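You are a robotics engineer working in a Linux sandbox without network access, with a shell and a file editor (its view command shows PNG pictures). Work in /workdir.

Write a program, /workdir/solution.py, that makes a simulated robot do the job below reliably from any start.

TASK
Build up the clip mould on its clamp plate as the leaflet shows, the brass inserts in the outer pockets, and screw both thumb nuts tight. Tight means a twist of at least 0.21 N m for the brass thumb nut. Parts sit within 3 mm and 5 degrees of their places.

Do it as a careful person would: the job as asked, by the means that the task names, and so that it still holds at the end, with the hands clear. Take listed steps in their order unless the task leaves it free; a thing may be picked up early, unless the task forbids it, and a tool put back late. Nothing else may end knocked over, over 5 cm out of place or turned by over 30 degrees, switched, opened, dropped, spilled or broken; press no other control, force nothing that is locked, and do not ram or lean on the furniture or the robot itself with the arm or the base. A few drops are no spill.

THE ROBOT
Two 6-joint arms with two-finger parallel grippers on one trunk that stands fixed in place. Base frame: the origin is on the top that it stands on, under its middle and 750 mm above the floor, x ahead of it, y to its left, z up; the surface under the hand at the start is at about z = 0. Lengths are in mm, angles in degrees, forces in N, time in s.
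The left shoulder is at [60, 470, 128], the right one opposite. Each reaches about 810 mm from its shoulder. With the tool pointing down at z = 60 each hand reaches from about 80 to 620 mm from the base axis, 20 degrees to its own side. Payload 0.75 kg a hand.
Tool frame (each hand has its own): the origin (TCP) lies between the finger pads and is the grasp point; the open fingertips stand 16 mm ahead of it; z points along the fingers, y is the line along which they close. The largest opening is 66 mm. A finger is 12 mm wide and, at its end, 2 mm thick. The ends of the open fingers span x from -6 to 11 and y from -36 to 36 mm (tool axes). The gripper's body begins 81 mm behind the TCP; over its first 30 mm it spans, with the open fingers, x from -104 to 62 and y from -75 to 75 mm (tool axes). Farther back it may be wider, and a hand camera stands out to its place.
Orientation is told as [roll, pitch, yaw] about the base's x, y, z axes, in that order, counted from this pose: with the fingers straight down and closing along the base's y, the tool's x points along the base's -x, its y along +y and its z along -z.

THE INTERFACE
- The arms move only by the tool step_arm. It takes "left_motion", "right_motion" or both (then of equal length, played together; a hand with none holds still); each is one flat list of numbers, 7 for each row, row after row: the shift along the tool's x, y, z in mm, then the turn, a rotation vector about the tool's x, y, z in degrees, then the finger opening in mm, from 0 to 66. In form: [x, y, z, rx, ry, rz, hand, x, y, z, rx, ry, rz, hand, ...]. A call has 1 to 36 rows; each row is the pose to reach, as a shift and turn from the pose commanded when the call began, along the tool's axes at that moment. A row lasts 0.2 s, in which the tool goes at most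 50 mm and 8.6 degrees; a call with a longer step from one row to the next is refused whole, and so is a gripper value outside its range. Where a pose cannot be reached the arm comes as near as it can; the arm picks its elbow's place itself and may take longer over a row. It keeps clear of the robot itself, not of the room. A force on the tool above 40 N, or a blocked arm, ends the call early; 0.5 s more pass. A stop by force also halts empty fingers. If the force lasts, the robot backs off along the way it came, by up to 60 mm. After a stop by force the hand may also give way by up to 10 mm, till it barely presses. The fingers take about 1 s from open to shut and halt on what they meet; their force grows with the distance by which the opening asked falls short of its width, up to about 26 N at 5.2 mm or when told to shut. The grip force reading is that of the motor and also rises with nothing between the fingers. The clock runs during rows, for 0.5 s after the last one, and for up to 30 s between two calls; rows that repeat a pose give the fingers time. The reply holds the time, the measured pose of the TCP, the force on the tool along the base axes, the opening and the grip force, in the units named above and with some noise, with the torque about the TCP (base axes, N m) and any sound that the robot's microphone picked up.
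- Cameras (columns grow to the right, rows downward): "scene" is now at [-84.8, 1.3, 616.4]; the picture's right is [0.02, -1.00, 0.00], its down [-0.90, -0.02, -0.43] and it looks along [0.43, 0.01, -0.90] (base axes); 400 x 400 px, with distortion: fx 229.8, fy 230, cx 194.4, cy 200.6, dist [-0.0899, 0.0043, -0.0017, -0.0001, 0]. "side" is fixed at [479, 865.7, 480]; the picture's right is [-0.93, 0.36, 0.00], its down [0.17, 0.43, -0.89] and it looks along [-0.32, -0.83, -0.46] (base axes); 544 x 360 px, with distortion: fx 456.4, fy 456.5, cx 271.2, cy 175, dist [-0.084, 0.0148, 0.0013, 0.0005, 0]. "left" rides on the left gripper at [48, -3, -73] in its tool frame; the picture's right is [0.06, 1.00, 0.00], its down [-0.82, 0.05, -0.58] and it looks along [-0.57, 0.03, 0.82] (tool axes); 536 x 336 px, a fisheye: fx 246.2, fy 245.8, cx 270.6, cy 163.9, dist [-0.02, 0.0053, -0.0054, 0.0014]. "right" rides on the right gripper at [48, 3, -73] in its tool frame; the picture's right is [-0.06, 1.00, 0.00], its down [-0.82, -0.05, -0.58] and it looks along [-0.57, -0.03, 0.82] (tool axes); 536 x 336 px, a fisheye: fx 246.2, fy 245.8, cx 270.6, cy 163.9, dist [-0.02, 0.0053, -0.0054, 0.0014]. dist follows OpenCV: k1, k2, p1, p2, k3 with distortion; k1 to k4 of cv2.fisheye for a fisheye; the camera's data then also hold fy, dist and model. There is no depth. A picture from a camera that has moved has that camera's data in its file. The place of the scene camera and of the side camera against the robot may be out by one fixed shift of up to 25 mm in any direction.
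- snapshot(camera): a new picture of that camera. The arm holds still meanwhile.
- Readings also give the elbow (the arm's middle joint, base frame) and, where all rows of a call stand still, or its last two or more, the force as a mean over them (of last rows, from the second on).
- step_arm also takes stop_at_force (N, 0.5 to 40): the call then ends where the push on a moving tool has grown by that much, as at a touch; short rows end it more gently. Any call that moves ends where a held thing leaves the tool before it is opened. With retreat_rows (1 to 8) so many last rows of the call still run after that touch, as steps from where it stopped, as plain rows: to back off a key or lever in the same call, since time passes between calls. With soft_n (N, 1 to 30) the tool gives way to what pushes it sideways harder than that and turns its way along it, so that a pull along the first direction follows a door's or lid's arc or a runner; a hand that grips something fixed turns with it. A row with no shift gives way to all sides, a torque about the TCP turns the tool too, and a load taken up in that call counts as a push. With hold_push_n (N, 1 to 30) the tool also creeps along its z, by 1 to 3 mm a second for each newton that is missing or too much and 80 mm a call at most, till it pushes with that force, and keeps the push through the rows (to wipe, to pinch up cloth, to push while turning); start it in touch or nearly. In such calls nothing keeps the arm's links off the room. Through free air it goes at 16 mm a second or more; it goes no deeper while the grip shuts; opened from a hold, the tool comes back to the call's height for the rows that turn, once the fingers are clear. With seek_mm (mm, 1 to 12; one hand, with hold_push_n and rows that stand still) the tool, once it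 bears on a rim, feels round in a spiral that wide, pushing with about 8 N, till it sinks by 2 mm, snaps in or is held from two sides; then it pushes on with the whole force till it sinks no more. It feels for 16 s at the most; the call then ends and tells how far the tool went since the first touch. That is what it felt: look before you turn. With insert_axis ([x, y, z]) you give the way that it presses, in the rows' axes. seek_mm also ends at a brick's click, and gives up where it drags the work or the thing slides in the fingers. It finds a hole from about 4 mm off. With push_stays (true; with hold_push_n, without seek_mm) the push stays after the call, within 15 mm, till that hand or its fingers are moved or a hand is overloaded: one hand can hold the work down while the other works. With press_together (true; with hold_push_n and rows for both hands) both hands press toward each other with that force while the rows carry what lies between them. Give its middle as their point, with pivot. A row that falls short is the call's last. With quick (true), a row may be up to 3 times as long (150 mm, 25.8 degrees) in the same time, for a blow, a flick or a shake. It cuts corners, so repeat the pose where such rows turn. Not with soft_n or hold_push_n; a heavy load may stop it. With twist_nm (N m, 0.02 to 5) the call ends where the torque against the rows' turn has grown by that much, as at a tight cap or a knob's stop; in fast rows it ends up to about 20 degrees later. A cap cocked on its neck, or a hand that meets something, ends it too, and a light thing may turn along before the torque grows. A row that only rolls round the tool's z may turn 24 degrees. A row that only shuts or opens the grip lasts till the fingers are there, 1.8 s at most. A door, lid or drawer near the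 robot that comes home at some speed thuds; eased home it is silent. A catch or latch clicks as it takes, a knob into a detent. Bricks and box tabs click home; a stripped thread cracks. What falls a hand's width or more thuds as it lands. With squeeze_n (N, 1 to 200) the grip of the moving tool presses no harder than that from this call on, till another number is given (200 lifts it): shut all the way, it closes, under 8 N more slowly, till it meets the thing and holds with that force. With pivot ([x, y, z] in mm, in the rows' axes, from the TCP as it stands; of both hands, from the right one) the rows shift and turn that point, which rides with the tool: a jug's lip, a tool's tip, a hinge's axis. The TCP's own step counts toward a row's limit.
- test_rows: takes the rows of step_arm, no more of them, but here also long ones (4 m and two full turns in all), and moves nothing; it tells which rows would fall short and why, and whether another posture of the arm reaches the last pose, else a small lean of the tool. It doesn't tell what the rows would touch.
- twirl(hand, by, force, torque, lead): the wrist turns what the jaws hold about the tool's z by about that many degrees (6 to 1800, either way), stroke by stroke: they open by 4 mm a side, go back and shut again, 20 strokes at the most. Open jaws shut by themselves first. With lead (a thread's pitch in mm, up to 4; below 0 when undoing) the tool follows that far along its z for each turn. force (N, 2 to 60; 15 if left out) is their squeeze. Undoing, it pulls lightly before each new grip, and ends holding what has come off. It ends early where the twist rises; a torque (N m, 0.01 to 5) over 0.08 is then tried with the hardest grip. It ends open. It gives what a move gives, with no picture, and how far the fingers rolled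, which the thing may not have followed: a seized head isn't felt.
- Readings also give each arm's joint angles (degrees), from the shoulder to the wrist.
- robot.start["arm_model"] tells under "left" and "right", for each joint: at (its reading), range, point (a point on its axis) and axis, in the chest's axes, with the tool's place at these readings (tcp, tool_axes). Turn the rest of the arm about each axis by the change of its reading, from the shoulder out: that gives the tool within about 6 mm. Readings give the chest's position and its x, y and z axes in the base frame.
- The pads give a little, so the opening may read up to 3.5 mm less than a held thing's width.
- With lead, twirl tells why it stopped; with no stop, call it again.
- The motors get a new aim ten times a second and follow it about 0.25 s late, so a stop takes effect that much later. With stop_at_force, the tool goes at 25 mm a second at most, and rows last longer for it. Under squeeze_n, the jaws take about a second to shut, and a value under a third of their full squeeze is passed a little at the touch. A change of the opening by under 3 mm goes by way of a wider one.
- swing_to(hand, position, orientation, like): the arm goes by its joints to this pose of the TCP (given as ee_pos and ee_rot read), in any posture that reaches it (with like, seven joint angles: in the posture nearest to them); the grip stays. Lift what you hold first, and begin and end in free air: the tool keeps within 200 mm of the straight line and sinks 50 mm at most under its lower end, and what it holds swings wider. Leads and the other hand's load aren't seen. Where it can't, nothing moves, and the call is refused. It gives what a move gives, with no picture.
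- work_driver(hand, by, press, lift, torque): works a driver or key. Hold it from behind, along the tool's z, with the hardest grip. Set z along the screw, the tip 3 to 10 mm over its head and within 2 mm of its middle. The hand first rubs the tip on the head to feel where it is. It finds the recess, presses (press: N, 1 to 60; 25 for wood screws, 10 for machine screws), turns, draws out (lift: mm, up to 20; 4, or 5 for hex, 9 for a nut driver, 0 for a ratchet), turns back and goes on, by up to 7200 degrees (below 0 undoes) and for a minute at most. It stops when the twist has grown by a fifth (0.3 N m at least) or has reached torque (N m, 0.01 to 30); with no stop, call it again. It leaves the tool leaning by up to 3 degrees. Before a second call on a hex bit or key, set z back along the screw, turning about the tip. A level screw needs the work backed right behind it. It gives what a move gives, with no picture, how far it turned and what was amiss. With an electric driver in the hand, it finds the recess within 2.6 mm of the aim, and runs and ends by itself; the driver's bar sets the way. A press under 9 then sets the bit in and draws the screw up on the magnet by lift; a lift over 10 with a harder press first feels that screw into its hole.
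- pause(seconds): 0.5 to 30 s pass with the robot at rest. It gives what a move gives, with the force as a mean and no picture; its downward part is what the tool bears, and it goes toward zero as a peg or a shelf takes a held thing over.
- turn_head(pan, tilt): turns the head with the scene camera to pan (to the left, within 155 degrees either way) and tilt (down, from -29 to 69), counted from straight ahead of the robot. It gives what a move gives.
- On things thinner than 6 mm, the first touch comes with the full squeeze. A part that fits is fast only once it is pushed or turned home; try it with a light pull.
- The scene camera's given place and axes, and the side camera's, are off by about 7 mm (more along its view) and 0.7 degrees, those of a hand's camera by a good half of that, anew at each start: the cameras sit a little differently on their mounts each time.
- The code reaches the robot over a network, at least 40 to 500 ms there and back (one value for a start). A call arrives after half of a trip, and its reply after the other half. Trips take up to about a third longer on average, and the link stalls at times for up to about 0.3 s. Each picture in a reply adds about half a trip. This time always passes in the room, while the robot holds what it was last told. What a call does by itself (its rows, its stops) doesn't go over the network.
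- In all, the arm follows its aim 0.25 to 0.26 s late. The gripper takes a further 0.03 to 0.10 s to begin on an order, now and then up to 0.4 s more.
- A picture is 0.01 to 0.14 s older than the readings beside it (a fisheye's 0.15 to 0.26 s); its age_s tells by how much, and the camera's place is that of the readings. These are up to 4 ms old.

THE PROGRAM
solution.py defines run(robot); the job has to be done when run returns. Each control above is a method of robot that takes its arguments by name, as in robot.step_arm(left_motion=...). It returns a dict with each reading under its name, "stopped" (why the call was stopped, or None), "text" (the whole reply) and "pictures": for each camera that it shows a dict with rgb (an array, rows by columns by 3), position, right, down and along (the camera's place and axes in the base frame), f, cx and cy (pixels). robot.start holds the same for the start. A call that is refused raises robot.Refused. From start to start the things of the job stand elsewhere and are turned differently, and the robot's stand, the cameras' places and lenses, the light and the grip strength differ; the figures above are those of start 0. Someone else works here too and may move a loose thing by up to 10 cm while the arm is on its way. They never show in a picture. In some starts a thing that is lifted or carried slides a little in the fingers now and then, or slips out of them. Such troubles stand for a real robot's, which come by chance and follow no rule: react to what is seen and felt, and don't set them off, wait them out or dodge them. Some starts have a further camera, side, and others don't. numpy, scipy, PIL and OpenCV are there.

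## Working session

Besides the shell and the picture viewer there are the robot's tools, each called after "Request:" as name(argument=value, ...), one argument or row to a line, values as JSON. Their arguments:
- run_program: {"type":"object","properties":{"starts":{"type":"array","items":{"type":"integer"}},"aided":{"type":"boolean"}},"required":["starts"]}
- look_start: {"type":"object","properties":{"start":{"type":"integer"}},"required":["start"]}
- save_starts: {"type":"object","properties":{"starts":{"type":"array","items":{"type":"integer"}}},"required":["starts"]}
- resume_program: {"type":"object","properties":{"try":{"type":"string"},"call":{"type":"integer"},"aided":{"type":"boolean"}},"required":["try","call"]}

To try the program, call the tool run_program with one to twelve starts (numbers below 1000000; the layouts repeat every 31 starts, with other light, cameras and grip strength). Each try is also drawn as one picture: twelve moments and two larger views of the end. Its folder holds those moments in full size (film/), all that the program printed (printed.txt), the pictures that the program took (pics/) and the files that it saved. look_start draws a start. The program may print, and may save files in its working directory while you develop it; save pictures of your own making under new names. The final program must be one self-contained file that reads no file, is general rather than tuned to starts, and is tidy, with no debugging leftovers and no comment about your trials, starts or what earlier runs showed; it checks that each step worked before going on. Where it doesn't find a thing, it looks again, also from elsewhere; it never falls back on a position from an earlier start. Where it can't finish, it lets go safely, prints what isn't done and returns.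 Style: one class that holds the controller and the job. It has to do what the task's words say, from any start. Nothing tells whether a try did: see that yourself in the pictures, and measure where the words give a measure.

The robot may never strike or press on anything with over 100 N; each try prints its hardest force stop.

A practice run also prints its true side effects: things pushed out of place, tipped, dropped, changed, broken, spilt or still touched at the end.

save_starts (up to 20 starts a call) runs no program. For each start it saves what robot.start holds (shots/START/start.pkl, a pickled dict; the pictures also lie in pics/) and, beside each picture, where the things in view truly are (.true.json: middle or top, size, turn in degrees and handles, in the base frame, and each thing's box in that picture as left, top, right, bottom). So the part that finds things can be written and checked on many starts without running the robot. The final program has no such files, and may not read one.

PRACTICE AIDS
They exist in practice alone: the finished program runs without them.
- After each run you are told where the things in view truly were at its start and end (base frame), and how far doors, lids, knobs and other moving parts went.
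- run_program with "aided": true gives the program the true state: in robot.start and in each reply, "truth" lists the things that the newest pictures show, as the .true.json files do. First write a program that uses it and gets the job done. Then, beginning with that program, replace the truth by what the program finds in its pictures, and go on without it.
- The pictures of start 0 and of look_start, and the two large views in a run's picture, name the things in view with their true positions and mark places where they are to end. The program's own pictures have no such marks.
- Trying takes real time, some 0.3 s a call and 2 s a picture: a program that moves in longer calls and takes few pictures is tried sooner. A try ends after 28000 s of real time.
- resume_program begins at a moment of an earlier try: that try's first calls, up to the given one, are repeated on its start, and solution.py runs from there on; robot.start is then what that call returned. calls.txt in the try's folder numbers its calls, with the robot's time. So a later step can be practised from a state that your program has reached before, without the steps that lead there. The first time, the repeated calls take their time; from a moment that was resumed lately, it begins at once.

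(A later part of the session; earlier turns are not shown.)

```bash
cd /workdir && cat src/b_*.py src/c_*.py src/d_*.py
```

```text
# ---------------------------------------------------------------- cameras

def make_view(picture):
    """A picture with its lens, its reported pose and its colour channels."""
    T = np.eye(4)
    u, _, vt = np.linalg.svd(np.array([picture["right"], picture["down"], picture["along"]], float).T)
    T[:3, :3], T[:3, 3] = u @ vt, picture["position"]
    rgb = np.asarray(picture["rgb"], np.float32)
    view = Record(T=T, rgb=rgb, f=np.array([picture["f"], picture.get("fy", picture["f"])], float),
                  c=np.array([picture["cx"], picture["cy"]], float),
                  k=np.r_[np.asarray(picture.get("dist", []), float), np.zeros(5)],
                  fisheye=picture.get("model") == "fisheye", clear=np.ones(rgb.shape[:2], np.uint8))
    if view.fisheye:
        rows, cols = np.indices(rgb.shape[:2])
        view.clear[np.hypot(cols - view.c[0], rows - view.c[1]) > 0.475 * rgb.shape[1]] = 0
    balance(view)
    return view


def balance(view, where=None):
    """Sets the channels (light, red-green, yellow-blue) so that the mat is a neutral 100."""
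    pixels = view.rgb[(view.clear if where is None else where) > 0][::7]
    light = pixels.mean(1)
    grey = pixels[(np.ptp(pixels, axis=1) < 0.3 * light) & (light > 55) & (light < 200)]
    mat = np.median(grey if len(grey) > 100 else pixels, axis=0)
    r, g, b = cv2.split(view.rgb * (100 / np.maximum(mat, 20)).astype(np.float32))
    view.chan = cv2.merge([(r + g + b) / 3, r - g, (r + g) / 2 - b])


def project(view, points):
    """Pixels of points that are given in the camera's frame."""
    x, y, z = points[..., 0], points[..., 1], points[..., 2]
    k = view.k
    if view.fisheye:
        r = np.hypot(x, y) + 1e-9
        t = np.arctan2(r, z)
        s = np.minimum(t * t, 2.0)
        g = t * (1 + s * (k[0] + s * (k[1] + s * (k[2] + s * k[3])))) / r
        return np.stack([x * g, y * g], -1) * view.f + view.c
    z = np.maximum(z, 1e-3)
    x, y = x / z, y / z
    s = np.minimum(x * x + y * y, 3.0)
    g = 1 + s * (k[0] + s * (k[1] + s * k[4]))
    return np.stack([x * g + 2 * k[2] * x * y + k[3] * (s + 2 * x * x),
                     y * g + k[2] * (s + 2 * y * y) + 2 * k[3] * x * y], -1) * view.f + view.c


def rays(view, pixels):
    """Unit directions, in the camera's frame, of pixels."""
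    pixels = np.asarray(pixels, float)
    ideal = (pixels - view.c) / view.f
    for _ in range(12):
        if view.fisheye:
            t = np.linalg.norm(ideal, axis=-1, keepdims=True) + 1e-9
            ray = np.concatenate([ideal / t * np.sin(t), np.cos(t)], -1)
        else:
            ray = np.concatenate([ideal, np.ones_like(ideal[..., :1])], -1)
        ideal = ideal + (pixels - project(view, ray)) / view.f
    return unit(ray)


def on_level(view, camera, pixels, z):
    """Where the rays through pixels meet the level z."""
    ray = rays(view, pixels) @ camera[:3, :3].T
    return camera[:3, 3] + ray * ((z - camera[2, 3]) / np.minimum(ray[..., 2], -1e-3))[..., None]


def lookup(image, pixels):
    return cv2.remap(image, pixels[..., 0].astype(np.float32), pixels[..., 1].astype(np.float32),
                     cv2.INTER_LINEAR, borderMode=cv2.BORDER_REPLICATE)


def in_sight(view, pixels, margin=3):
    rows, cols = view.clear.shape
    u, v = pixels[..., 0], pixels[..., 1]
    inside = (u > margin) & (u < cols - 1 - margin) & (v > margin) & (v < rows - 1 - margin)
    return inside & (view.clear[np.clip(v + 0.5, 0, rows - 1).astype(int),
                                np.clip(u + 0.5, 0, cols - 1).astype(int)] > 0)


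# ---------------------------------------------------------------- wire models
# A model is a list of items. An edge point is a row of: place (3), direction along the edge (3),
# direction across it to the side that is expected darker (3), whether that is known, and weight.

def line(a, b, dark=None, weight=1.0, step=2.5):
    a, b = np.asarray(a, float), np.asarray(b, float)
    length = np.linalg.norm(b - a)
    count = max(2, int(length / step))
    rows = np.zeros((count, 11))
    rows[:, :3] = a + (b - a) * np.linspace(1.2 / length, 1 - 1.2 / length, count)[:, None]
    rows[:, 3:6] = (b - a) / length
    rows[:, 6:10] = 0 if dark is None else (*dark, 1)
    rows[:, 10] = weight
    return [Record(edge=rows)]


def circle(x, y, z, radius, dark=0, weight=1.0):
    """dark: +1 where the outside is darker, -1 where the inside is, 0 where unknown."""
    a = np.linspace(0, 2 * np.pi, int(np.clip(radius * 4, 12, 56)), endpoint=False)
    out = np.c_[np.cos(a), np.sin(a), 0 * a]
    return [Record(edge=np.c_[out * radius + (x, y, z), -out[:, 1], out[:, 0], 0 * a, out * dark,
                              np.full_like(a, abs(dark)), np.full_like(a, weight)])]


def frame(x, y, z, length, width, dark=0, weight=1.0, step=2.5):
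    corners = np.array([(1, 1), (-1, 1), (-1, -1), (1, -1), (1, 1)]) * (length / 2, width / 2) + (x, y)
    outs = [(0, 1, 0), (-1, 0, 0), (0, -1, 0), (1, 0, 0)]
    return [item for a, b, out in zip(corners, corners[1:], outs)
            for item in line((*a, z), (*b, z), np.multiply(out, dark) if dark else None, weight, step)]


def block(length, width, low, high, dark=0, foot=0.5, step=2.5):
    """A box on the z axis; foot weighs its lower edges against those of its top."""
    items = solid((-length / 2, -width / 2, low), (length / 2, width / 2, high))
    items += frame(0, 0, high, length, width, dark, 1.0, step)
    if foot:
        items += frame(0, 0, low, length, width, 0, foot, step)
        for x in (-length / 2, length / 2):
            for y in (-width / 2, width / 2):
                items += line((x, y, low), (x, y, high), None, foot, step)
    return items


def solid(low, high):
    """A box whose edges are not looked for."""
    return [Record(box=np.array([low, high], float))]


def post(x, y, radius, low, high, dark=0, top=1.0, side=0.5, foot=0.0):
    """An upright cylinder, with the weights of its top rim, its flanks and its lower rim."""
    items = [Record(post=(x, y, radius, low, high), weight=side)]
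    if top:
        items += circle(x, y, high, radius, dark, top)
    if foot:
        items += circle(x, y, low, radius, 0, foot)
    return items


def model(items, rest=pose()):
    """Packs items for fitting; rest is their pose in the model's frame."""
    edges = [item.edge for item in items if hasattr(item, "edge")]
    posts = [(*item.post, item.weight) for item in items if hasattr(item, "post")]
    boxes = [item.box for item in items if hasattr(item, "box")]
    corners = np.vstack(boxes + [[(x - r, y - r, low), (x + r, y + r, high)] for x, y, r, low, high, _ in posts]
                        or edges)[:, :3]
    return Record(edges=np.vstack(edges), group=np.repeat(np.arange(len(edges)), [len(e) for e in edges]),
                  boxes=boxes, posts=posts, low=corners.min(0), high=corners.max(0), rest=rest)


def gap(shape, T, points, enough=30.0):
    """How far the nearest of some points is from a shape at T; below zero inside it."""
    points = moved(inverse(T @ shape.rest), points)
    points = points[((points > shape.low - enough) & (points < shape.high + enough)).all(1)]
    if not len(points):
        return enough
    outside = [np.maximum(low - points, points - high) for low, high in shape.boxes]
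    outside += [np.c_[np.hypot(*(points[:, :2] - (x, y)).T) - r, np.maximum(low - points[:, 2], points[:, 2] - high)]
                for x, y, r, low, high, _ in shape.posts]
    return min(enough, *((np.linalg.norm(np.maximum(d, 0), axis=1) + np.minimum(d.max(1), 0)).min() for d in outside))


def hidden(shape, points, eye, grow=-0.2):
    """Which points (in the shape's frame) the shape hides from the eye."""
    ray = eye - points
    ray[np.abs(ray) < 1e-9] = 1e-9
    out = np.zeros(len(points), bool)
    for low, high in shape.boxes:
        a, b = (low - grow - points) / ray, (high + grow - points) / ray
        out |= np.maximum(np.minimum(a, b).max(1), 0) < np.minimum(np.maximum(a, b).min(1), 1)
    square = (ray[:, :2] ** 2).sum(1)
    for x, y, radius, low, high, _ in shape.posts:
        off = points[:, :2] - (x, y)
        mid = -(off * ray[:, :2]).sum(1) / square
        half = np.sqrt(np.maximum(mid ** 2 - ((off ** 2).sum(1) - (radius + grow) ** 2) / square, 0))
        a, b = (low - grow - points[:, 2]) / ray[:, 2], (high + grow - points[:, 2]) / ray[:, 2]
        out |= (np.maximum(np.maximum(mid - half, np.minimum(a, b)), 0)
                < np.minimum(np.minimum(mid + half, np.maximum(a, b)), 1))
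    return out


def behind(shape, T, point, eye, grow=2.0):
    """Whether a shape at T covers a point as seen from the eye."""
    back = inverse(T @ shape.rest)
    return hidden(shape, moved(back, [point]), moved(back, eye), grow)[0]


def outline(view, shape, T, others=()):
    """The edge points of a shape at T (camera frame) that can be seen; others are (shape, pose) in the way."""
    T = T @ shape.rest
    eye = inverse(T)[:3, 3]
    rows, groups = [shape.edges], [shape.group]
    for x, y, radius, low, high, weight in shape.posts:
        off = eye[:2] - (x, y)
        if weight and np.hypot(*off) > 1.5 * radius and high - low > 3:
            for side in (-1, 1):
                a = np.arctan2(off[1], off[0]) + side * np.arccos(radius / np.hypot(*off))
                foot = (x + radius * np.cos(a), y + radius * np.sin(a))
                rows.append(line((*foot, low), (*foot, high), None, weight)[0].edge)
                groups.append(np.full(len(rows[-1]), 1000 + len(rows)))
    rows, groups = np.vstack(rows), np.concatenate(groups)
    points = moved(T, rows[:, :3])
    pixels = project(view, points)
    keep = in_sight(view, pixels) & (points[:, 2] > 5)
    keep[keep] = ~hidden(shape, rows[keep, :3], eye)
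    for other, place in others:
        back = inverse(place @ other.rest)
        keep[keep] = ~hidden(other, moved(back, points[keep]), back[:3, 3], 1.0)
    rows, groups, points, pixels = rows[keep], groups[keep], points[keep], pixels[keep]
    along = project(view, points + 0.1 * rows[:, 3:6] @ T[:3, :3].T) - pixels
    size = np.linalg.norm(along, axis=1) * 10 * np.linalg.norm(points, axis=1) / view.f[0]
    along = unit(along)
    normal = np.c_[-along[:, 1], along[:, 0]]
    across = project(view, points + 0.1 * rows[:, 6:9] @ T[:3, :3].T) - pixels
    normal[(across * normal).sum(1) < 0] *= -1
    weight = rows[:, 10] * np.clip(size * 1.5, 0, 1)
    if 0 < len(rows) < 1500:
        gap = pixels[:, None] - pixels[None]
        crowded = ((np.abs((gap * normal[:, None]).sum(2)) < 2.2) & (np.abs((gap * along[:, None]).sum(2)) < 3)
                   & (groups[:, None] != groups[None]) & (rows[:, 10][None] >= rows[:, 10][:, None])).any(1)
        weight[crowded] *= 0.3
    return Record(points=moved(shape.rest, rows[:, :3]), pixels=pixels, normal=normal, signed=rows[:, 9] > 0, weight=weight)


def edge_strength(view, seen, offsets):
    """How much of a fitting edge lies at each offset along the normal of each edge point."""
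    along = np.c_[-seen.normal[:, 1], seen.normal[:, 0]]
    pad = np.r_[offsets[0] + np.arange(-4, 0) / 2, offsets, offsets[-1] + np.arange(1, 5) / 2]
    grid = seen.pixels[:, None] + pad[None, :, None] * seen.normal[:, None]
    profile = sum(lookup(view.chan, grid + s * along[:, None]) for s in (-1, 0, 1)) / 3
    taps = np.arange(-4, 5) / 2
    taps = taps * np.exp(-taps ** 2 / 1.1)
    taps /= (taps * np.arange(-4, 5) / 2).sum()
    slope = sum(t * profile[:, i:i + len(offsets)] for i, t in enumerate(taps))
    light = np.where(seen.signed[:, None], np.minimum(slope[..., 0], 0), slope[..., 0])
    strength = np.sqrt(light ** 2 + 0.6 * (slope[..., 1:] ** 2).sum(2))
    return strength * in_sight(view, grid[:, 4:-4], 1)


def edge_candidates(view, seen, reach):
    """Offsets and merits of the four best edges near each edge point."""
    offsets = np.arange(-reach, reach + 0.1, 0.5)
    s = edge_strength(view, seen, offsets)
    left, mid, right = s[:, :-2], s[:, 1:-1], s[:, 2:]
    peak = (mid > left) & (mid >= right) & (mid > 2.5) & (left > 0) & (right > 0)
    where = offsets[1:-1] + 0.25 * (left - right) / np.minimum(left - 2 * mid + right, -1e-6)
    merit = peak * np.minimum(mid / 8, 1) * (mid / (s.max(1, keepdims=True) + 1e-6)) ** 0.5
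    best = np.argsort(-merit, axis=1)[:, :4]
    return np.take_along_axis(where, best, 1), np.take_along_axis(merit, best, 1)


def pixel_jacobian(view, seen, T):
    """How each edge point moves along its normal with the six numbers of a small move of the shape."""
    base = project(view, moved(T, seen.points))
    columns = []
    for step in np.eye(6) * 0.01:
        shifted = project(view, moved(T @ pose(step[:3], step[3:]), seen.points))
        columns.append(((shifted - base) * seen.normal).sum(1) / 0.01)
    return np.array(columns).T


def fit(view, shape, start, prior, doubt, others=(), reaches=(5, 3, 2)):
    """Fits a shape's pose in the camera's frame to the edges in a view.

    doubt is the covariance of the prior pose. The result has the pose, its covariance, the share
    of the visible outline that was found, and how far it strays from the prior.
    """
    stiffness = np.linalg.inv(doubt)
    T, result = start, Record(T=prior, cov=doubt, share=0.0, count=0.0, rms=1.0, stray=0.0)
    for reach in reaches:
        seen = outline(view, shape, T, others)
        if len(seen.points) < 8:
            return result
        where, merit = edge_candidates(view, seen, reach)
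        J, off, step = pixel_jacobian(view, seen, T), twist(inverse(prior) @ T), np.zeros(6)
        for scale in np.geomspace(max(0.6 * reach, 1.0), max(0.2 * reach, 0.7), 6):
            miss = where - (J @ step)[:, None]
            vote = merit / (1 + (miss / scale) ** 2) ** 2
            pick = vote.argmax(1)[:, None]
            miss, vote = np.take_along_axis(miss, pick, 1)[:, 0], np.take_along_axis(vote, pick, 1)[:, 0]
            w = 0.5 * vote * seen.weight / scale ** 2
            H = J.T @ (J * w[:, None]) + stiffness
            step = step + np.linalg.solve(H, J.T @ (w * miss) - stiffness @ (off + step))
        T = T @ pose(step[:3], step[3:])
        good = seen.weight * (np.abs(miss) < 1.0) * (vote > 0.08)
        result = Record(T=T, cov=np.linalg.inv(H), share=good.sum() / seen.weight.sum(), count=good.sum(),
                        rms=np.sqrt((good * miss ** 2).sum() / max(good.sum(), 1e-6)),
                        stray=np.sqrt((off + step) @ stiffness @ (off + step)))
    return result


def search(view, shape, start, span, turns, others=(), keep=3):
    """The poses near start, within span (x, y, z of the shape) and at these turns, that suit the edges best."""
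    if not hasattr(view, "slopes"):
        smooth = cv2.GaussianBlur(view.chan, (0, 0), 1.3) * np.float32([1, 0.8, 0.8])
        view.slopes = [cv2.Sobel(smooth, cv2.CV_32F, *d, scale=1 / 8) for d in ((1, 0), (0, 1))]
    found = []
    for turn in turns:
        T = start @ pose(turn=turn)
        seen = outline(view, shape, T, others)
        if len(seen.points) < 8:
            continue
        some = slice(None, None, 1 + len(seen.points) // 160)
        points, pixels = moved(T, seen.points[some]), seen.pixels[some]
        normal, weight = seen.normal[some].astype(np.float32), seen.weight[some]
        shift = np.array([project(view, points + axis) - pixels for axis in start[:3, :3].T])
        pace = 1.7 / np.maximum(np.sqrt((shift ** 2).sum(2).mean(1)), 0.05)
        pace *= max(np.prod(2 * span / pace + 2) / 9000, 1) ** 0.5
        axes = [np.linspace(-s, s, 2 * int(s / p + 0.5) + 1) if s > p / 2 else [0.0] for s, p in zip(span, pace)]
        grid = np.stack(np.meshgrid(*axes), -1).reshape(-1, 3)
        at = pixels + np.einsum("ga,anp->gnp", grid, shift)
        slope = sum(lookup(s, at) * normal[:, i, None] for i, s in enumerate(view.slopes))
        light = np.where(seen.signed[some], np.minimum(slope[..., 0], 0), slope[..., 0])
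        strength = np.sqrt(light ** 2 + (slope[..., 1:] ** 2).sum(2))
        merit = np.where(in_sight(view, at, 1), strength / (strength + 4), 0.25)
        score = merit @ weight / weight.sum()
        for _ in range(keep):
            best = score.argmax()
            if score[best] > 0:
                found.append((score[best], start @ pose(grid[best], turn)))
            score[np.abs((grid - grid[best]) / pace).max(1) < 2.5] = 0
    return [T for _, T in sorted(found, key=lambda item: -item[0])[:keep]]


def locate(view, shape, prior, doubt, others=()):
    """Searches as far about the prior pose as its covariance asks for, and gives the best fit."""
    doubt = np.diag(np.square(doubt)) if np.ndim(doubt) == 1 else doubt
    spread = np.sqrt(np.diag(doubt))
    tips = [(-1.2 * s, 0, 1.2 * s) if s > 1.8 else (0,) for s in spread[3:5]]
    yaws = np.arange(-int(spread[5] / 2), int(spread[5] / 2) + 1) * 4.0
    turns = [(a, b, yaw) for a in tips[0] for b in tips[1] for yaw in yaws]
    starts = search(view, shape, prior, 2.5 * spread[:3] + 1, turns, others, 2 + len(turns) // 5)
    fits = [fit(view, shape, T, prior, doubt, others) for T in [prior] + starts]
    return max(fits, key=lambda result: result.share - 0.2 * result.rms - 0.003 * result.stray ** 2)

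# ---------------------------------------------------------------- the gripper, in the tool's frame

PAD_X, TIP_Z = 3.6, 15.5     # middle of a finger tip, and how far it stands ahead of the TCP
FINGER_HULLS = (
    [(9, -0.3, 15.5), (-1.5, -0.3, 15.5), (10.5, 2, 12.5), (19, 22, -32), (21, 5, -44), (-27, 6.5, -53), (-27, 24, -53)],
    [(28.5, 5, -47), (28.5, 25, -47), (24, 25, -38), (24, 5, -38), (22, 32, -75), (22, 4, -75), (-27, 6.5, -53),
     (-27, 7, -70)])
HAND_BOXES = (((-35, -75, -111), (35, 75, -81)), ((35, -15, -95), (62, 15, -65)),
              ((-104, -25, -150), (-50, 25, -100)), ((-40, -40, -220), (40, 40, -111)))


def finger_model(opening):
    items = []
    for side in (-1, 1):
        def point(x, y, z):
            return x, side * (y + opening / 2), z
        items += line(point(8.2, 0, 15.05), point(-1.1, -0.06, 14.95), (0, side, -1), step=1.2)
        items += line(point(-1.42, 0.09, 12.3), point(-23.53, 6.34, -45.85), (-1, side, 0))
        items += line(point(10.02, 1.14, 12.35), point(15.41, 13.91, -15.6), (-1, -side, 0), step=1.5)
    return model(items)


def finger_points(opening, count):
    """Points all over each convex piece of the fingers."""
    share = np.linspace(0, 1, count)[:, None, None]
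    for side in (-1, 1):
        for hull in FINGER_HULLS:
            corners = (np.array(hull) + (0, opening / 2, 0)) * (1, side, 1)
            a, b = np.triu_indices(len(corners), 1)
            yield (corners[a] * share + corners[b] * (1 - share)).reshape(-1, 3)


@lru_cache(maxsize=None)
def hand_points(opening):
    points = list(finger_points(opening, 9))
    for low, high in HAND_BOXES:
        axes = [np.linspace(a, b, int((b - a) / 12) + 2) for a, b in zip(low, high)]
        grid = np.stack(np.meshgrid(*axes), -1).reshape(-1, 3)
        points.append(grid[((grid == low) | (grid == high)).any(1)])
    return np.vstack(points)


def mask_fingers(view, mount, opening):
    """Takes the fingers out of a view; mount is the camera's pose in the tool's frame."""
    cover = np.zeros_like(view.clear)
    for points in finger_points(opening, 5):
        pixels = project(view, moved(inverse(mount), points))
        cv2.fillConvexPoly(cover, cv2.convexHull(np.round(pixels).astype(np.int32)), 1)
    view.clear[cv2.dilate(cover, np.ones((3, 3), np.uint8)) > 0] = 0
    balance(view)
```

```bash
cd /workdir && cat src/e_*.py src/f_*.py src/g_*.py
```

```text
# ---------------------------------------------------------------- arm kinematics

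JOINTS = [0, 1, 3, 4, 5, 6]
EASY_REACH, LONGEST_REACH = 588.0, 596.0        # from shoulder to wrist


def arm_chain(description, chest):
    home = np.eye(4)
    home[:3, :3] = Rotation.from_matrix(np.array(description["tool_axes"]).T).as_matrix()
    home[:3, 3] = np.add(description["tcp"], chest)
    pick = {key: np.array(description[key], float)[JOINTS] for key in ("at", "range", "point", "axis")}
    return Record(at=pick["at"], limits=pick["range"], points=pick["point"] + chest, axes=unit(pick["axis"]), home=home)


def forward(chain, q):
    """The tool's pose at joint angles q, and how it moves (base axes, mm and degrees) per degree of each."""
    T, axes, points = np.eye(4), [], []
    for point, axis, angle in zip(chain.points, chain.axes, q - chain.at):
        axes.append(T[:3, :3] @ axis)
        points.append(moved(T, point))
        turn = pose(turn=axis * angle)
        turn[:3, 3] = point - turn[:3, :3] @ point
        T = T @ turn
    T = T @ chain.home
    return T, np.c_[np.radians(np.cross(axes, T[:3, 3] - np.array(points))), axes].T


def solve(kinematics, goal, q):
    """Joint angles near q that put the tool at goal, and how far they fall short."""
    q, scale = np.array(q, float), np.array([1, 1, 1, 4, 4, 4])
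    for _ in range(40):
        T, J = kinematics(q)
        miss = np.r_[goal[:3, 3] - T[:3, 3], twist(goal @ inverse(T))[3:]] * scale
        if np.abs(miss).max() < 0.005:
            break
        J = J * scale[:, None]
        step = np.linalg.solve(J.T @ J + 0.01 * np.eye(6), J.T @ miss)
        q += step * min(1, 20 / np.abs(step).max())
    return q, np.linalg.norm(miss)


def reach_of(chain, T):
    return np.linalg.norm(moved(T @ inverse(chain.home), chain.points[4]) - chain.points[1])


def leaned(chain, T, reach=EASY_REACH):
    """The tool's pose T, leaned outward about the finger tips as far as it takes to bring the wrist within reach."""
    tips = moved(T, (0, 0, TIP_Z))
    axis = unit(np.cross(tips - chain.points[1], (0, 0, 1)))
    for _ in range(8):
        beyond = reach_of(chain, T) - reach
        if beyond < 0.2:
            break
        T = pose(tips, axis * min(beyond / 3.5, 8)) @ pose(-tips) @ T
    return T


# What is unknown about an arm, with its spread: the joints' zeros, their sag, the arm's foot, the
# camera's mount, and a rest that changes from place to place.
ZEROS, SAG, FOOT, MOUNT, REST = slice(0, 6), slice(6, 9), slice(9, 15), slice(15, 21), slice(21, 27)
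ARM_SPREAD = np.array([2, 1, 1, 2.5, 2.5, 2.5] + [0.6, 0.6, 0.6] + [1, 1, 1.5, 0.2, 0.2, 0.01]
                      + [0.6, 0.6, 0.8, 0.3, 0.3, 0.3] + [0.6, 0.6, 0.8, 0.2, 0.2, 0.15])
MOULD, PART = slice(54, 57), slice(57, 60)       # x, y and yaw of the mould and of the part that is looked at


def true_tool(chain, errors, q):
    """Like forward, for an arm with these errors."""
    lean, stretch = np.sin(np.radians([q[1], q[1] + q[2]])) - (0.4, 0.9)
    a, b, c = errors[SAG]
    T, J = forward(chain, q + errors[ZEROS] + (0, a * lean + b * stretch, c * stretch, 0, 0, 0))
    foot = pose(chain.points[0])
    T = foot @ pose(*errors[FOOT].reshape(2, 3)) @ inverse(foot) @ T
    return pose(T[:3, 3]) @ pose(*errors[REST].reshape(2, 3)) @ pose(-T[:3, 3]) @ T, J


# ---------------------------------------------------------------- the kit
# Each part has its origin in the middle of its underside, with x along the mould's length.

PLATE_TOP, PILLAR_TOP, STUD_TOP, STUD_X = 16.0, 87.5, 112.3, 66.0
THREAD_START, NUT_SEAT, PITCH = 104.5, 95.0, 1.5
BOTH = (-1, 1)

# Colours against the mat: red-green and yellow-blue per light, and the least and the most light.
MAT, WOOD, WHITE, BRIGHT = (0, 0, 55, 128), (0.3, 0.5, 80, 190), (0.03, 0.05, 150, 400), (0.04, 0.04, 122, 400)


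def clamp_plate_items():
    items = block(214.5, 91, 1.6, PLATE_TOP, foot=0.3, step=4)
    for a in BOTH:
        items += post(a * STUD_X, 0, 5.8, PLATE_TOP, PILLAR_TOP, top=0, foot=0.3)
        items += post(a * STUD_X, 0, 4.67, PILLAR_TOP, STUD_TOP)
        items += post(a * 29, a * 19, 3.85, PLATE_TOP, 32, top=0.5, side=0.3, foot=0.3)
        for b in BOTH:
            items += post(a * 96, b * 34, 5.15, PLATE_TOP, 18.7, -1, side=0, foot=0.5)
            items += post(a * STUD_X, b * 19, 3.05, PLATE_TOP, 22, top=0.3, side=0.3, foot=0.3)
    return items


def spacer_items():
    return (block(26, 56, 0, 34, foot=0.7) + circle(0, 0, 34, 6.3, -1)
            + circle(0, 19, 34, 3.3, -1) + circle(0, -19, 34, 3.3, -1))


def ejector_items():
    items = block(100, 56, 0, 9.5)
    for a in BOTH:
        items += circle(a * 29, a * 19, 9.5, 4.3, -1) + post(0, a * 20, 3, 9.5, 51.5, foot=0.3)
        items += post(a * 17, 0, 2, 9.5, 58, foot=0.3) + post(a * 41, 0, 2, 9.5, 58, foot=0.3)
    return items


def core_items():
    items = block(160, 56, 0, 18, 1, foot=0.3, step=3)
    for a in BOTH:
        items += circle(a * STUD_X, 0, 18, 6.15, -1) + circle(0, a * 20, 18, 3.6, -1)
        items += frame(a * 17, 0, 18, 21, 35) + frame(a * 41, 0, 18, 21, 35)
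    return items


def cover_items():
    return block(160, 56, 0, 22, 1, foot=0.3, step=3) + [
        item for x in (-STUD_X, 0, STUD_X) for item in circle(x, 0, 22, 6.15, -1)]


def insert_items():
    return block(20, 34, 0, 16, foot=0.7, step=1.5) + circle(0, 0, 16, 2.9, -1, 0.5)


def tube_items(radius, bore, low, high):
    return post(0, 0, radius, low, high, side=1, foot=0.5) + circle(0, 0, high, bore, -1)


def bush_items():
    return (post(0, 0, 12, 10.5, 23, top=0, side=1, foot=0.7) + circle(0, 0, 24.5, 10.9)
            + circle(0, 0, 24.5, 2.3, -1) + post(0, 0, 5.8, 0, 10.5, top=0, side=1, foot=0.7))


def stand_items():
    items = block(152, 44, 0, 4, foot=0, step=3) + block(28, 28, 4, 18, foot=0) + circle(0, 0, 18, 6, -1)
    return items + [item for a in BOTH for item in solid((a * 52 - 8.5, -17.5, 4), (a * 52 + 8.5, 17.5, 13))]


def leaflet_items():
    """The leaflet's board, before it is leaned back."""
    items = line((0, -210, 0), (0, 210, 0), (0, 0, -1), step=6) + solid((0.5, -210, 0), (150, 210, 297))
    return items + [item for a in BOTH for item in line((0, a * 210, 0), (0, a * 210, 110), (0, a, 0), step=3)]


def corner_items():
    """A leaflet that stands far to the right, of which the left corner of its foot shows."""
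    return (line((0, 0, 0), (0, -130, 0), (0, 0, -1), step=3) + line((0, 0, 0), (130, 0, 0), (0, 1, 0), step=3)
            + [item for z in range(0, 260, 40) for item in solid((0.47 * z + 1, -420, z), (190, -1, z + 40))])


def body_items(feet):
    """The robot's own feet and the post of its head."""
    items = post(0, 0, 54, 0, 48) + [item for z in range(40, 560, 40) for item in post(-0.138 * z, 0, 30, z, z + 40)]
    return items + [item for x, y in feet for item in post(x, y, 104, 0, 14) + post(x, y, 72, 0, 180)]


def shifted(items, offset):
    out = []
    for item in items:
        if hasattr(item, "edge"):
            out.append(Record(edge=item.edge + np.r_[offset, np.zeros(8)]))
        elif hasattr(item, "box"):
            out.append(Record(box=item.box + offset))
        else:
            out.append(Record(post=np.add(item.post, (*offset[:2], 0, offset[2], offset[2])), weight=item.weight))
    return out


def kind(name, items, size, colour, round_=False, tips=0.0, catches=(), seats=(), weight=0.0, rest=pose()):
    """tips: height of the finger tips on the part; catches: heights at which it can catch on its way down."""
    part = Record(name=name, items=items, shape=model(items), size=np.array(size, float), colour=colour, round=round_,
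                  tips=tips, catches=catches, seats=list(seats), weight=weight)
    part.stances = [stance_of(part, rest, size, 0 if round_ else 180)]
    return part


def stance_of(part, rest, size, period, ground=MAT):
    """A way in which a part can rest; period is the turn after which it looks the same."""
    return Record(kind=part, rest=rest, shape=model(part.items, rest), size=np.array(size, float), period=period,
                  ground=ground, upright=rest[2, 2] > 0.8)


LEAFLET = kind("leaflet", leaflet_items(), (200, 420, 265), WHITE, rest=pose(turn=(0, 25, 0)))
FAR_LEAFLET = kind("leaflet", corner_items(), (100, 100, 265), WHITE)
CLAMP_PLATE = kind("clamp plate", clamp_plate_items(), (214.5, 91, STUD_TOP), (0, -0.03, 70, 170))
STAND = kind("stand", stand_items(), (152, 44, 18), WOOD)
SPACER = kind("spacer", spacer_items(), (26, 56, 34), (-0.28, -0.72, 55, 130), False,
              18, (STUD_TOP, PILLAR_TOP, 22), [(a * STUD_X, 0, 16) for a in BOTH], 0.1)
EJECTOR = kind("ejector plate", ejector_items(), (100, 56, 58), (1.34, 0.8, 45, 110), False,
               3, (32,), [(0, 0, 16)], 0.15)
SPRING = kind("spring", tube_items(7, 3.8, 0, 23), (14, 14, 23), (0.23, 0.85, 80, 190), True,
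              12, (67.5,), [(0, a * 20, 25.5) for a in BOTH])
CORE = kind("core plate", core_items(), (160, 56, 18), BRIGHT, False,
            4, (STUD_TOP, PILLAR_TOP, 74, 67.5), [(0, 0, 50)], 0.35)
BRASS_INSERT = kind("brass insert", insert_items(), (20, 34, 16), (0.25, 0.59, 70, 200), False,
                    10, (74, 68), [(a * 41, 0, 60) for a in BOTH])
BLACK_INSERT = kind("black insert", insert_items(), (20, 34, 16), (0.02, 0, 35, 125), False,
                    10, (74, 68), [(a * 17, 0, 60) for a in BOTH])
COVER = kind("cover plate", cover_items(), (160, 56, 22), BRIGHT, False,
             7, (STUD_TOP, PILLAR_TOP, 76), [(0, 0, 68)], 0.45)
BUSH = kind("sprue bush", bush_items(), (24, 24, 24.5), (0.53, 0.58, 65, 150), True, 14, (90,), [(0, 0, 78.5)])
RING = kind("locating ring", tube_items(24, 12.2, 0, 10), (48, 48, 10), BRIGHT, True, 2.5, (104,), [(0, 0, 90)])
WASHER = kind("washer", tube_items(13, 5.4, 0, 5), (26, 26, 5), (0.08, 0.08, 20, 62), True,
              1, (STUD_TOP,), [(a * STUD_X, 0, 90) for a in BOTH])
NUT = kind("thumb nut", tube_items(15, 5, 5.5, 17), (30, 30, 17), (0.38, 0.91, 65, 170), True,
           7, (STUD_TOP,), [(a * STUD_X, 0, THREAD_START) for a in BOTH])
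WASHER.stances.append(stance_of(WASHER, pose((0, 0, 13)), (26, 26, 18), 0, WOOD))
BUSH.stances.append(stance_of(BUSH, pose((-12.25, 0, 12), (0, 90, 0)), (24.5, 24, 24), 360))
SPRING.stances.append(stance_of(SPRING, pose((-11.5, 0, 7), (0, 90, 0)), (23, 14, 14), 180))
ORDER = [SPACER, EJECTOR, SPRING, CORE, BRASS_INSERT, BLACK_INSERT, COVER, BUSH, RING, WASHER, NUT]


def turns_of(period):
    """The turns that leave a thing looking the same."""
    return range(0, 360, period or 30)


def grips(stance):
    """Ways to take hold of a part in a stance, the plain ones first: the tool's pose in the part's frame."""
    part = stance.kind
    middle = moved(stance.rest, (0, 0, part.tips + 4))
    for lean in (0, 12, -12, 25, -25, 45, -45):
        for yaw in range(0, stance.period or 90, 90):
            for shift in (0, -4) if part is EJECTOR else (0,):
                T = pose(middle, (0, 0, yaw)) @ DOWN @ pose((shift, 0, 0), (0, lean, 0)) @ pose((-PAD_X, 0, 4 - TIP_Z))
                lowest = moved(T, FINGER_HULLS[0][:2])[:, 2].min()
                T = inverse(stance.rest) @ lifted(T, max(1 - lowest, 0))
                width = part.size[np.abs(T[:3, 1]).argmax()]
                if width < 60 and T[2, 2] < -0.6:
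                    yield Record(T=T, width=width, opening=min(width + 16, 66), lean=abs(lean))


# ---------------------------------------------------------------- finding things on the table

TABLE = np.array([(-60, -700), (720, 720)], float)      # the part of the table that is searched
DOUBTFUL = 2000.0       # stands for the distance of a thing that seemed to lie on its side in a slanting view


def likeness(chan, colour):
    light = np.maximum(chan[..., 0], 20)
    red, yellow, darkest, lightest = colour
    off = ((chan[..., 1] / light - red) ** 2 + (chan[..., 2] / light - yellow) ** 2
           ) / (0.09 + 0.1 * np.hypot(red, yellow)) ** 2
    off += (np.maximum(np.maximum(darkest - light, light - lightest), 0) / 10) ** 2
    return np.exp(-off / 2).astype(np.float32)


def colour_at(view, points, colour):
    """How like a colour a view is at points in the base frame, and which of them it shows."""
    pixels = project(view, moved(inverse(view.T), points))
    return likeness(lookup(view.chan, pixels[None])[0], colour), in_sight(view, pixels)


def ground_plan(view):
    """The view redrawn on the table's level, with the directions of its edges as doubled angles."""
    eye = view.T[:3, 3]
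    cell, reach = max(1.05 * eye[2] / view.f[0], 1.0), 1.43 * eye[2]
    low, high = np.maximum(eye[:2] - reach, TABLE[0]), np.minimum(eye[:2] + reach, TABLE[1])
    xy = np.stack(np.meshgrid(*(np.arange(a, b, cell) for a, b in zip(low, high))), -1)
    pixels = project(view, moved(inverse(view.T), np.dstack([xy, 0 * xy[..., 0]])))
    seen = in_sight(view, pixels) & (np.linalg.norm(xy - eye[:2], axis=2) < reach)
    x, y, width, height = cv2.boundingRect(seen.astype(np.uint8))
    if min(width, height) < 10:
        return None
    xy, pixels, seen = (a[y:y + height, x:x + width] for a in (xy, pixels, seen))
    chan = lookup(view.chan, pixels)
    smooth = cv2.GaussianBlur(chan, (0, 0), 0.8)
    dx, dy = (cv2.Sobel(smooth, cv2.CV_32F, *d, scale=1 / 8) for d in ((1, 0), (0, 1)))
    size = np.sqrt((dx ** 2 + dy ** 2).sum(2)) + 1e-3
    edges = np.dstack([(dx ** 2 - dy ** 2).sum(2), (2 * dx * dy).sum(2)]) * (seen / size / (size + 5))[..., None]
    return Record(xy=xy, cell=cell, chan=chan, seen=seen, edges=edges.astype(np.float32))


def pattern(shape):
    """The edges of a shape's main level as seen from straight above: places, directions, weights, level."""
    if not hasattr(shape, "pattern"):
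        sky = Record(f=np.full(2, 2000.0), c=np.full(2, 300.0), k=np.zeros(5), fisheye=False, clear=np.ones((600, 600)))
        seen = outline(sky, shape, inverse(pose((0, 0, 2000), (180, 0, 0))))
        z = seen.points[:, 2]
        level = z[((np.abs(z[:, None] - z) < 3) @ seen.weight).argmax()]
        keep = np.abs(z - level) < 4
        shape.pattern = (seen.points[keep, :2], np.arctan2(-seen.normal[keep, 1], seen.normal[keep, 0]),
                         seen.weight[keep] / seen.weight[keep].sum(), level)
    return shape.pattern


def guesses(view, plan, stance, most=4, least=0.58):
    """The places on the table where the edges and the colours suit a stance best."""
    points, angles, weights, level = pattern(stance.shape)
    eye = view.T[:3, 3]
    swell = eye[2] / (eye[2] - level)
    points = points * swell / plan.cell
    radius, narrow = int(np.linalg.norm(points, axis=1).max()) + 3, int(0.7 * stance.size[:2].min() / plan.cell)
    colour = likeness(plan.chan, stance.kind.colour) * plan.seen
    x, y, width, height = cv2.boundingRect((cv2.blur(colour, (narrow, narrow)) > 0.25).astype(np.uint8))
    if not width:
        return []
    image = cv2.copyMakeBorder(np.dstack([plan.edges, colour]), *[radius] * 4, cv2.BORDER_CONSTANT)
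    image = image[y:y + height + 2 * radius, x:x + width + 2 * radius]
    yaws = np.linspace(0, stance.period, int(stance.period * radius / 170) + 1, endpoint=False)
    scores = []
    for yaw in np.radians(yaws):
        at = np.round(points @ [[np.cos(yaw), np.sin(yaw)], [-np.sin(yaw), np.cos(yaw)]]).astype(np.int32) + radius
        edges, face = np.zeros((2 * radius + 1,) * 2 + (2,), np.float32), np.zeros((2 * radius + 1,) * 2, np.float32)
        np.add.at(edges, (at[:, 1], at[:, 0]), np.c_[np.cos(2 * (angles + yaw)), np.sin(2 * (angles + yaw))] * weights[:, None])
        cv2.fillConvexPoly(face, cv2.convexHull(at), 1)
        scores.append(cv2.matchTemplate(image, np.dstack([edges, face * (0.4 / face.sum())]), cv2.TM_CCORR))
    score, best, found = np.max(scores, axis=0), np.argmax(scores, axis=0), []
    while len(found) < most and score.max() > least:
        row, col = np.unravel_index(score.argmax(), score.shape)
        middle = eye[:2] + (plan.xy[y + row, x + col] - eye[:2]) / swell
        found.append(upright(*middle, 0, yaws[best[row, col]]))
        cv2.circle(score, (int(col), int(row)), narrow, 0, -1)
    return found


def rim(stance, grow, z):
    """Points round a stance's footprint, so far outside it."""
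    a = np.linspace(0, 2 * np.pi, 32, endpoint=False)
    way = np.c_[np.cos(a), np.sin(a)]
    if stance.period:
        way /= np.abs(way).max(1, keepdims=True)
    return np.c_[way * (stance.size[:2] / 2 + grow), np.full(32, z)]


def verify(view, stance, place, others=(), spread=1.0):
    """Fits a stance near a place, and weighs its edges, its colour and the ground round it."""
    prior = inverse(view.T) @ place
    doubt = np.diag(np.square([4, 4, 2.5 * spread, spread, spread, 6 if stance.period else 0.01]))
    found = fit(view, stance.shape, prior, prior, doubt, others, (3, 2))
    T, level = view.T @ found.T, pattern(stance.shape)[3]
    face, shown = colour_at(view, moved(T, rim(stance, -0.13 * stance.size[:2].min(), level)), stance.kind.colour)
    ground, open_ = colour_at(view, moved(T, rim(stance, 5 + 0.1 * level, level)), stance.ground)
    distance = np.linalg.norm(found.T[:3, 3])
    return Record(kind=stance.kind, stance=stance, T=upright(*T[:2, 3], 0, yaw_of(T)), share=found.share,
                  merit=found.count * (2 - 1 / max(found.share, 0.01)) * (1 if stance.upright else 0.65),
                  shown=shown.mean(), misses=[],
                  distance=distance if stance.upright or view.T[2, 3] > 0.9 * distance else DOUBTFUL,
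                  face=face[shown].sum() / max(shown.sum(), 1), ground=ground[open_].sum() / max(open_.sum(), 1))


def middle_of(thing):
    shape = thing.stance.shape
    return moved(thing.T @ shape.rest, (0, 0, 5) if thing.kind is EJECTOR else (shape.low + shape.high) / 2)


def clash(a, b, eye):
    """Whether two things take the same place in a view, so that only one of them can be real."""
    if {a.kind.name, b.kind.name} == {STAND.name, WASHER.name}:
        return False
    return any(behind(one.stance.shape, one.T, middle_of(other), eye)
               or gap(one.stance.shape, one.T, moved(other.T, rim(other.stance, 0, middle_of(one)[2]))) < -4
               for one, other in ((a, b), (b, a)))


def detect(view, kinds, fixed):
    """The things of these kinds that a view shows on the table; fixed are the (shape, pose) known to be there."""
    plan, eye = ground_plan(view), view.T[:3, 3]
    if plan is None:
        return []
    candidates = [verify(view, stance, place) for part in kinds for stance in part.stances
                  for place in guesses(view, plan, stance)
                  if not any(behind(shape, T, moved(place, (0, 0, 6)), eye) for shape, T in fixed)]
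    things = []
    for thing in sorted(candidates, key=lambda thing: -thing.merit):
        if (thing.share > 0.8 and min(thing.face, thing.ground) > 0.35 and thing.shown > 0.85
                and not any(clash(thing, other, eye) for other in things)):
            things.append(thing)
    return things


def find_leaflets(view):
    """The leaflets in a view of the head's camera, as (shape, pose); their size tells the camera's true height."""
    plan, eye, found = ground_plan(view), view.T[:3, 3], []
    for part, period, levels in ((LEAFLET, 180, (-28, -9, 9, 28)), (FAR_LEAFLET, 360, (0,))):
        stance = stance_of(part, part.stances[0].rest, part.size, period)
        places = [upright(*(T[:3, 3] + (eye - T[:3, 3]) * z / eye[2]), wrap(yaw_of(T), period))
                  for T in guesses(view, plan, stance, 6, 0.8) for z in levels]
        fits = [locate(view, stance.shape, inverse(view.T) @ T, (5, 12, 5, 0.1, 0.1, 1.9))
                for T in places if abs(yaw_of(T)) < 45]
        for result in sorted(fits, key=lambda result: -result.count):
            T = view.T @ result.T
            T[2, 3] = 0
            edge = moved(T @ stance.rest, stance.shape.edges[:, :3])
            if result.share > 0.7 and all(gap(shape, other, edge) > 20 for shape, other in found):
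                found.append((stance.shape, T))
    return found
```

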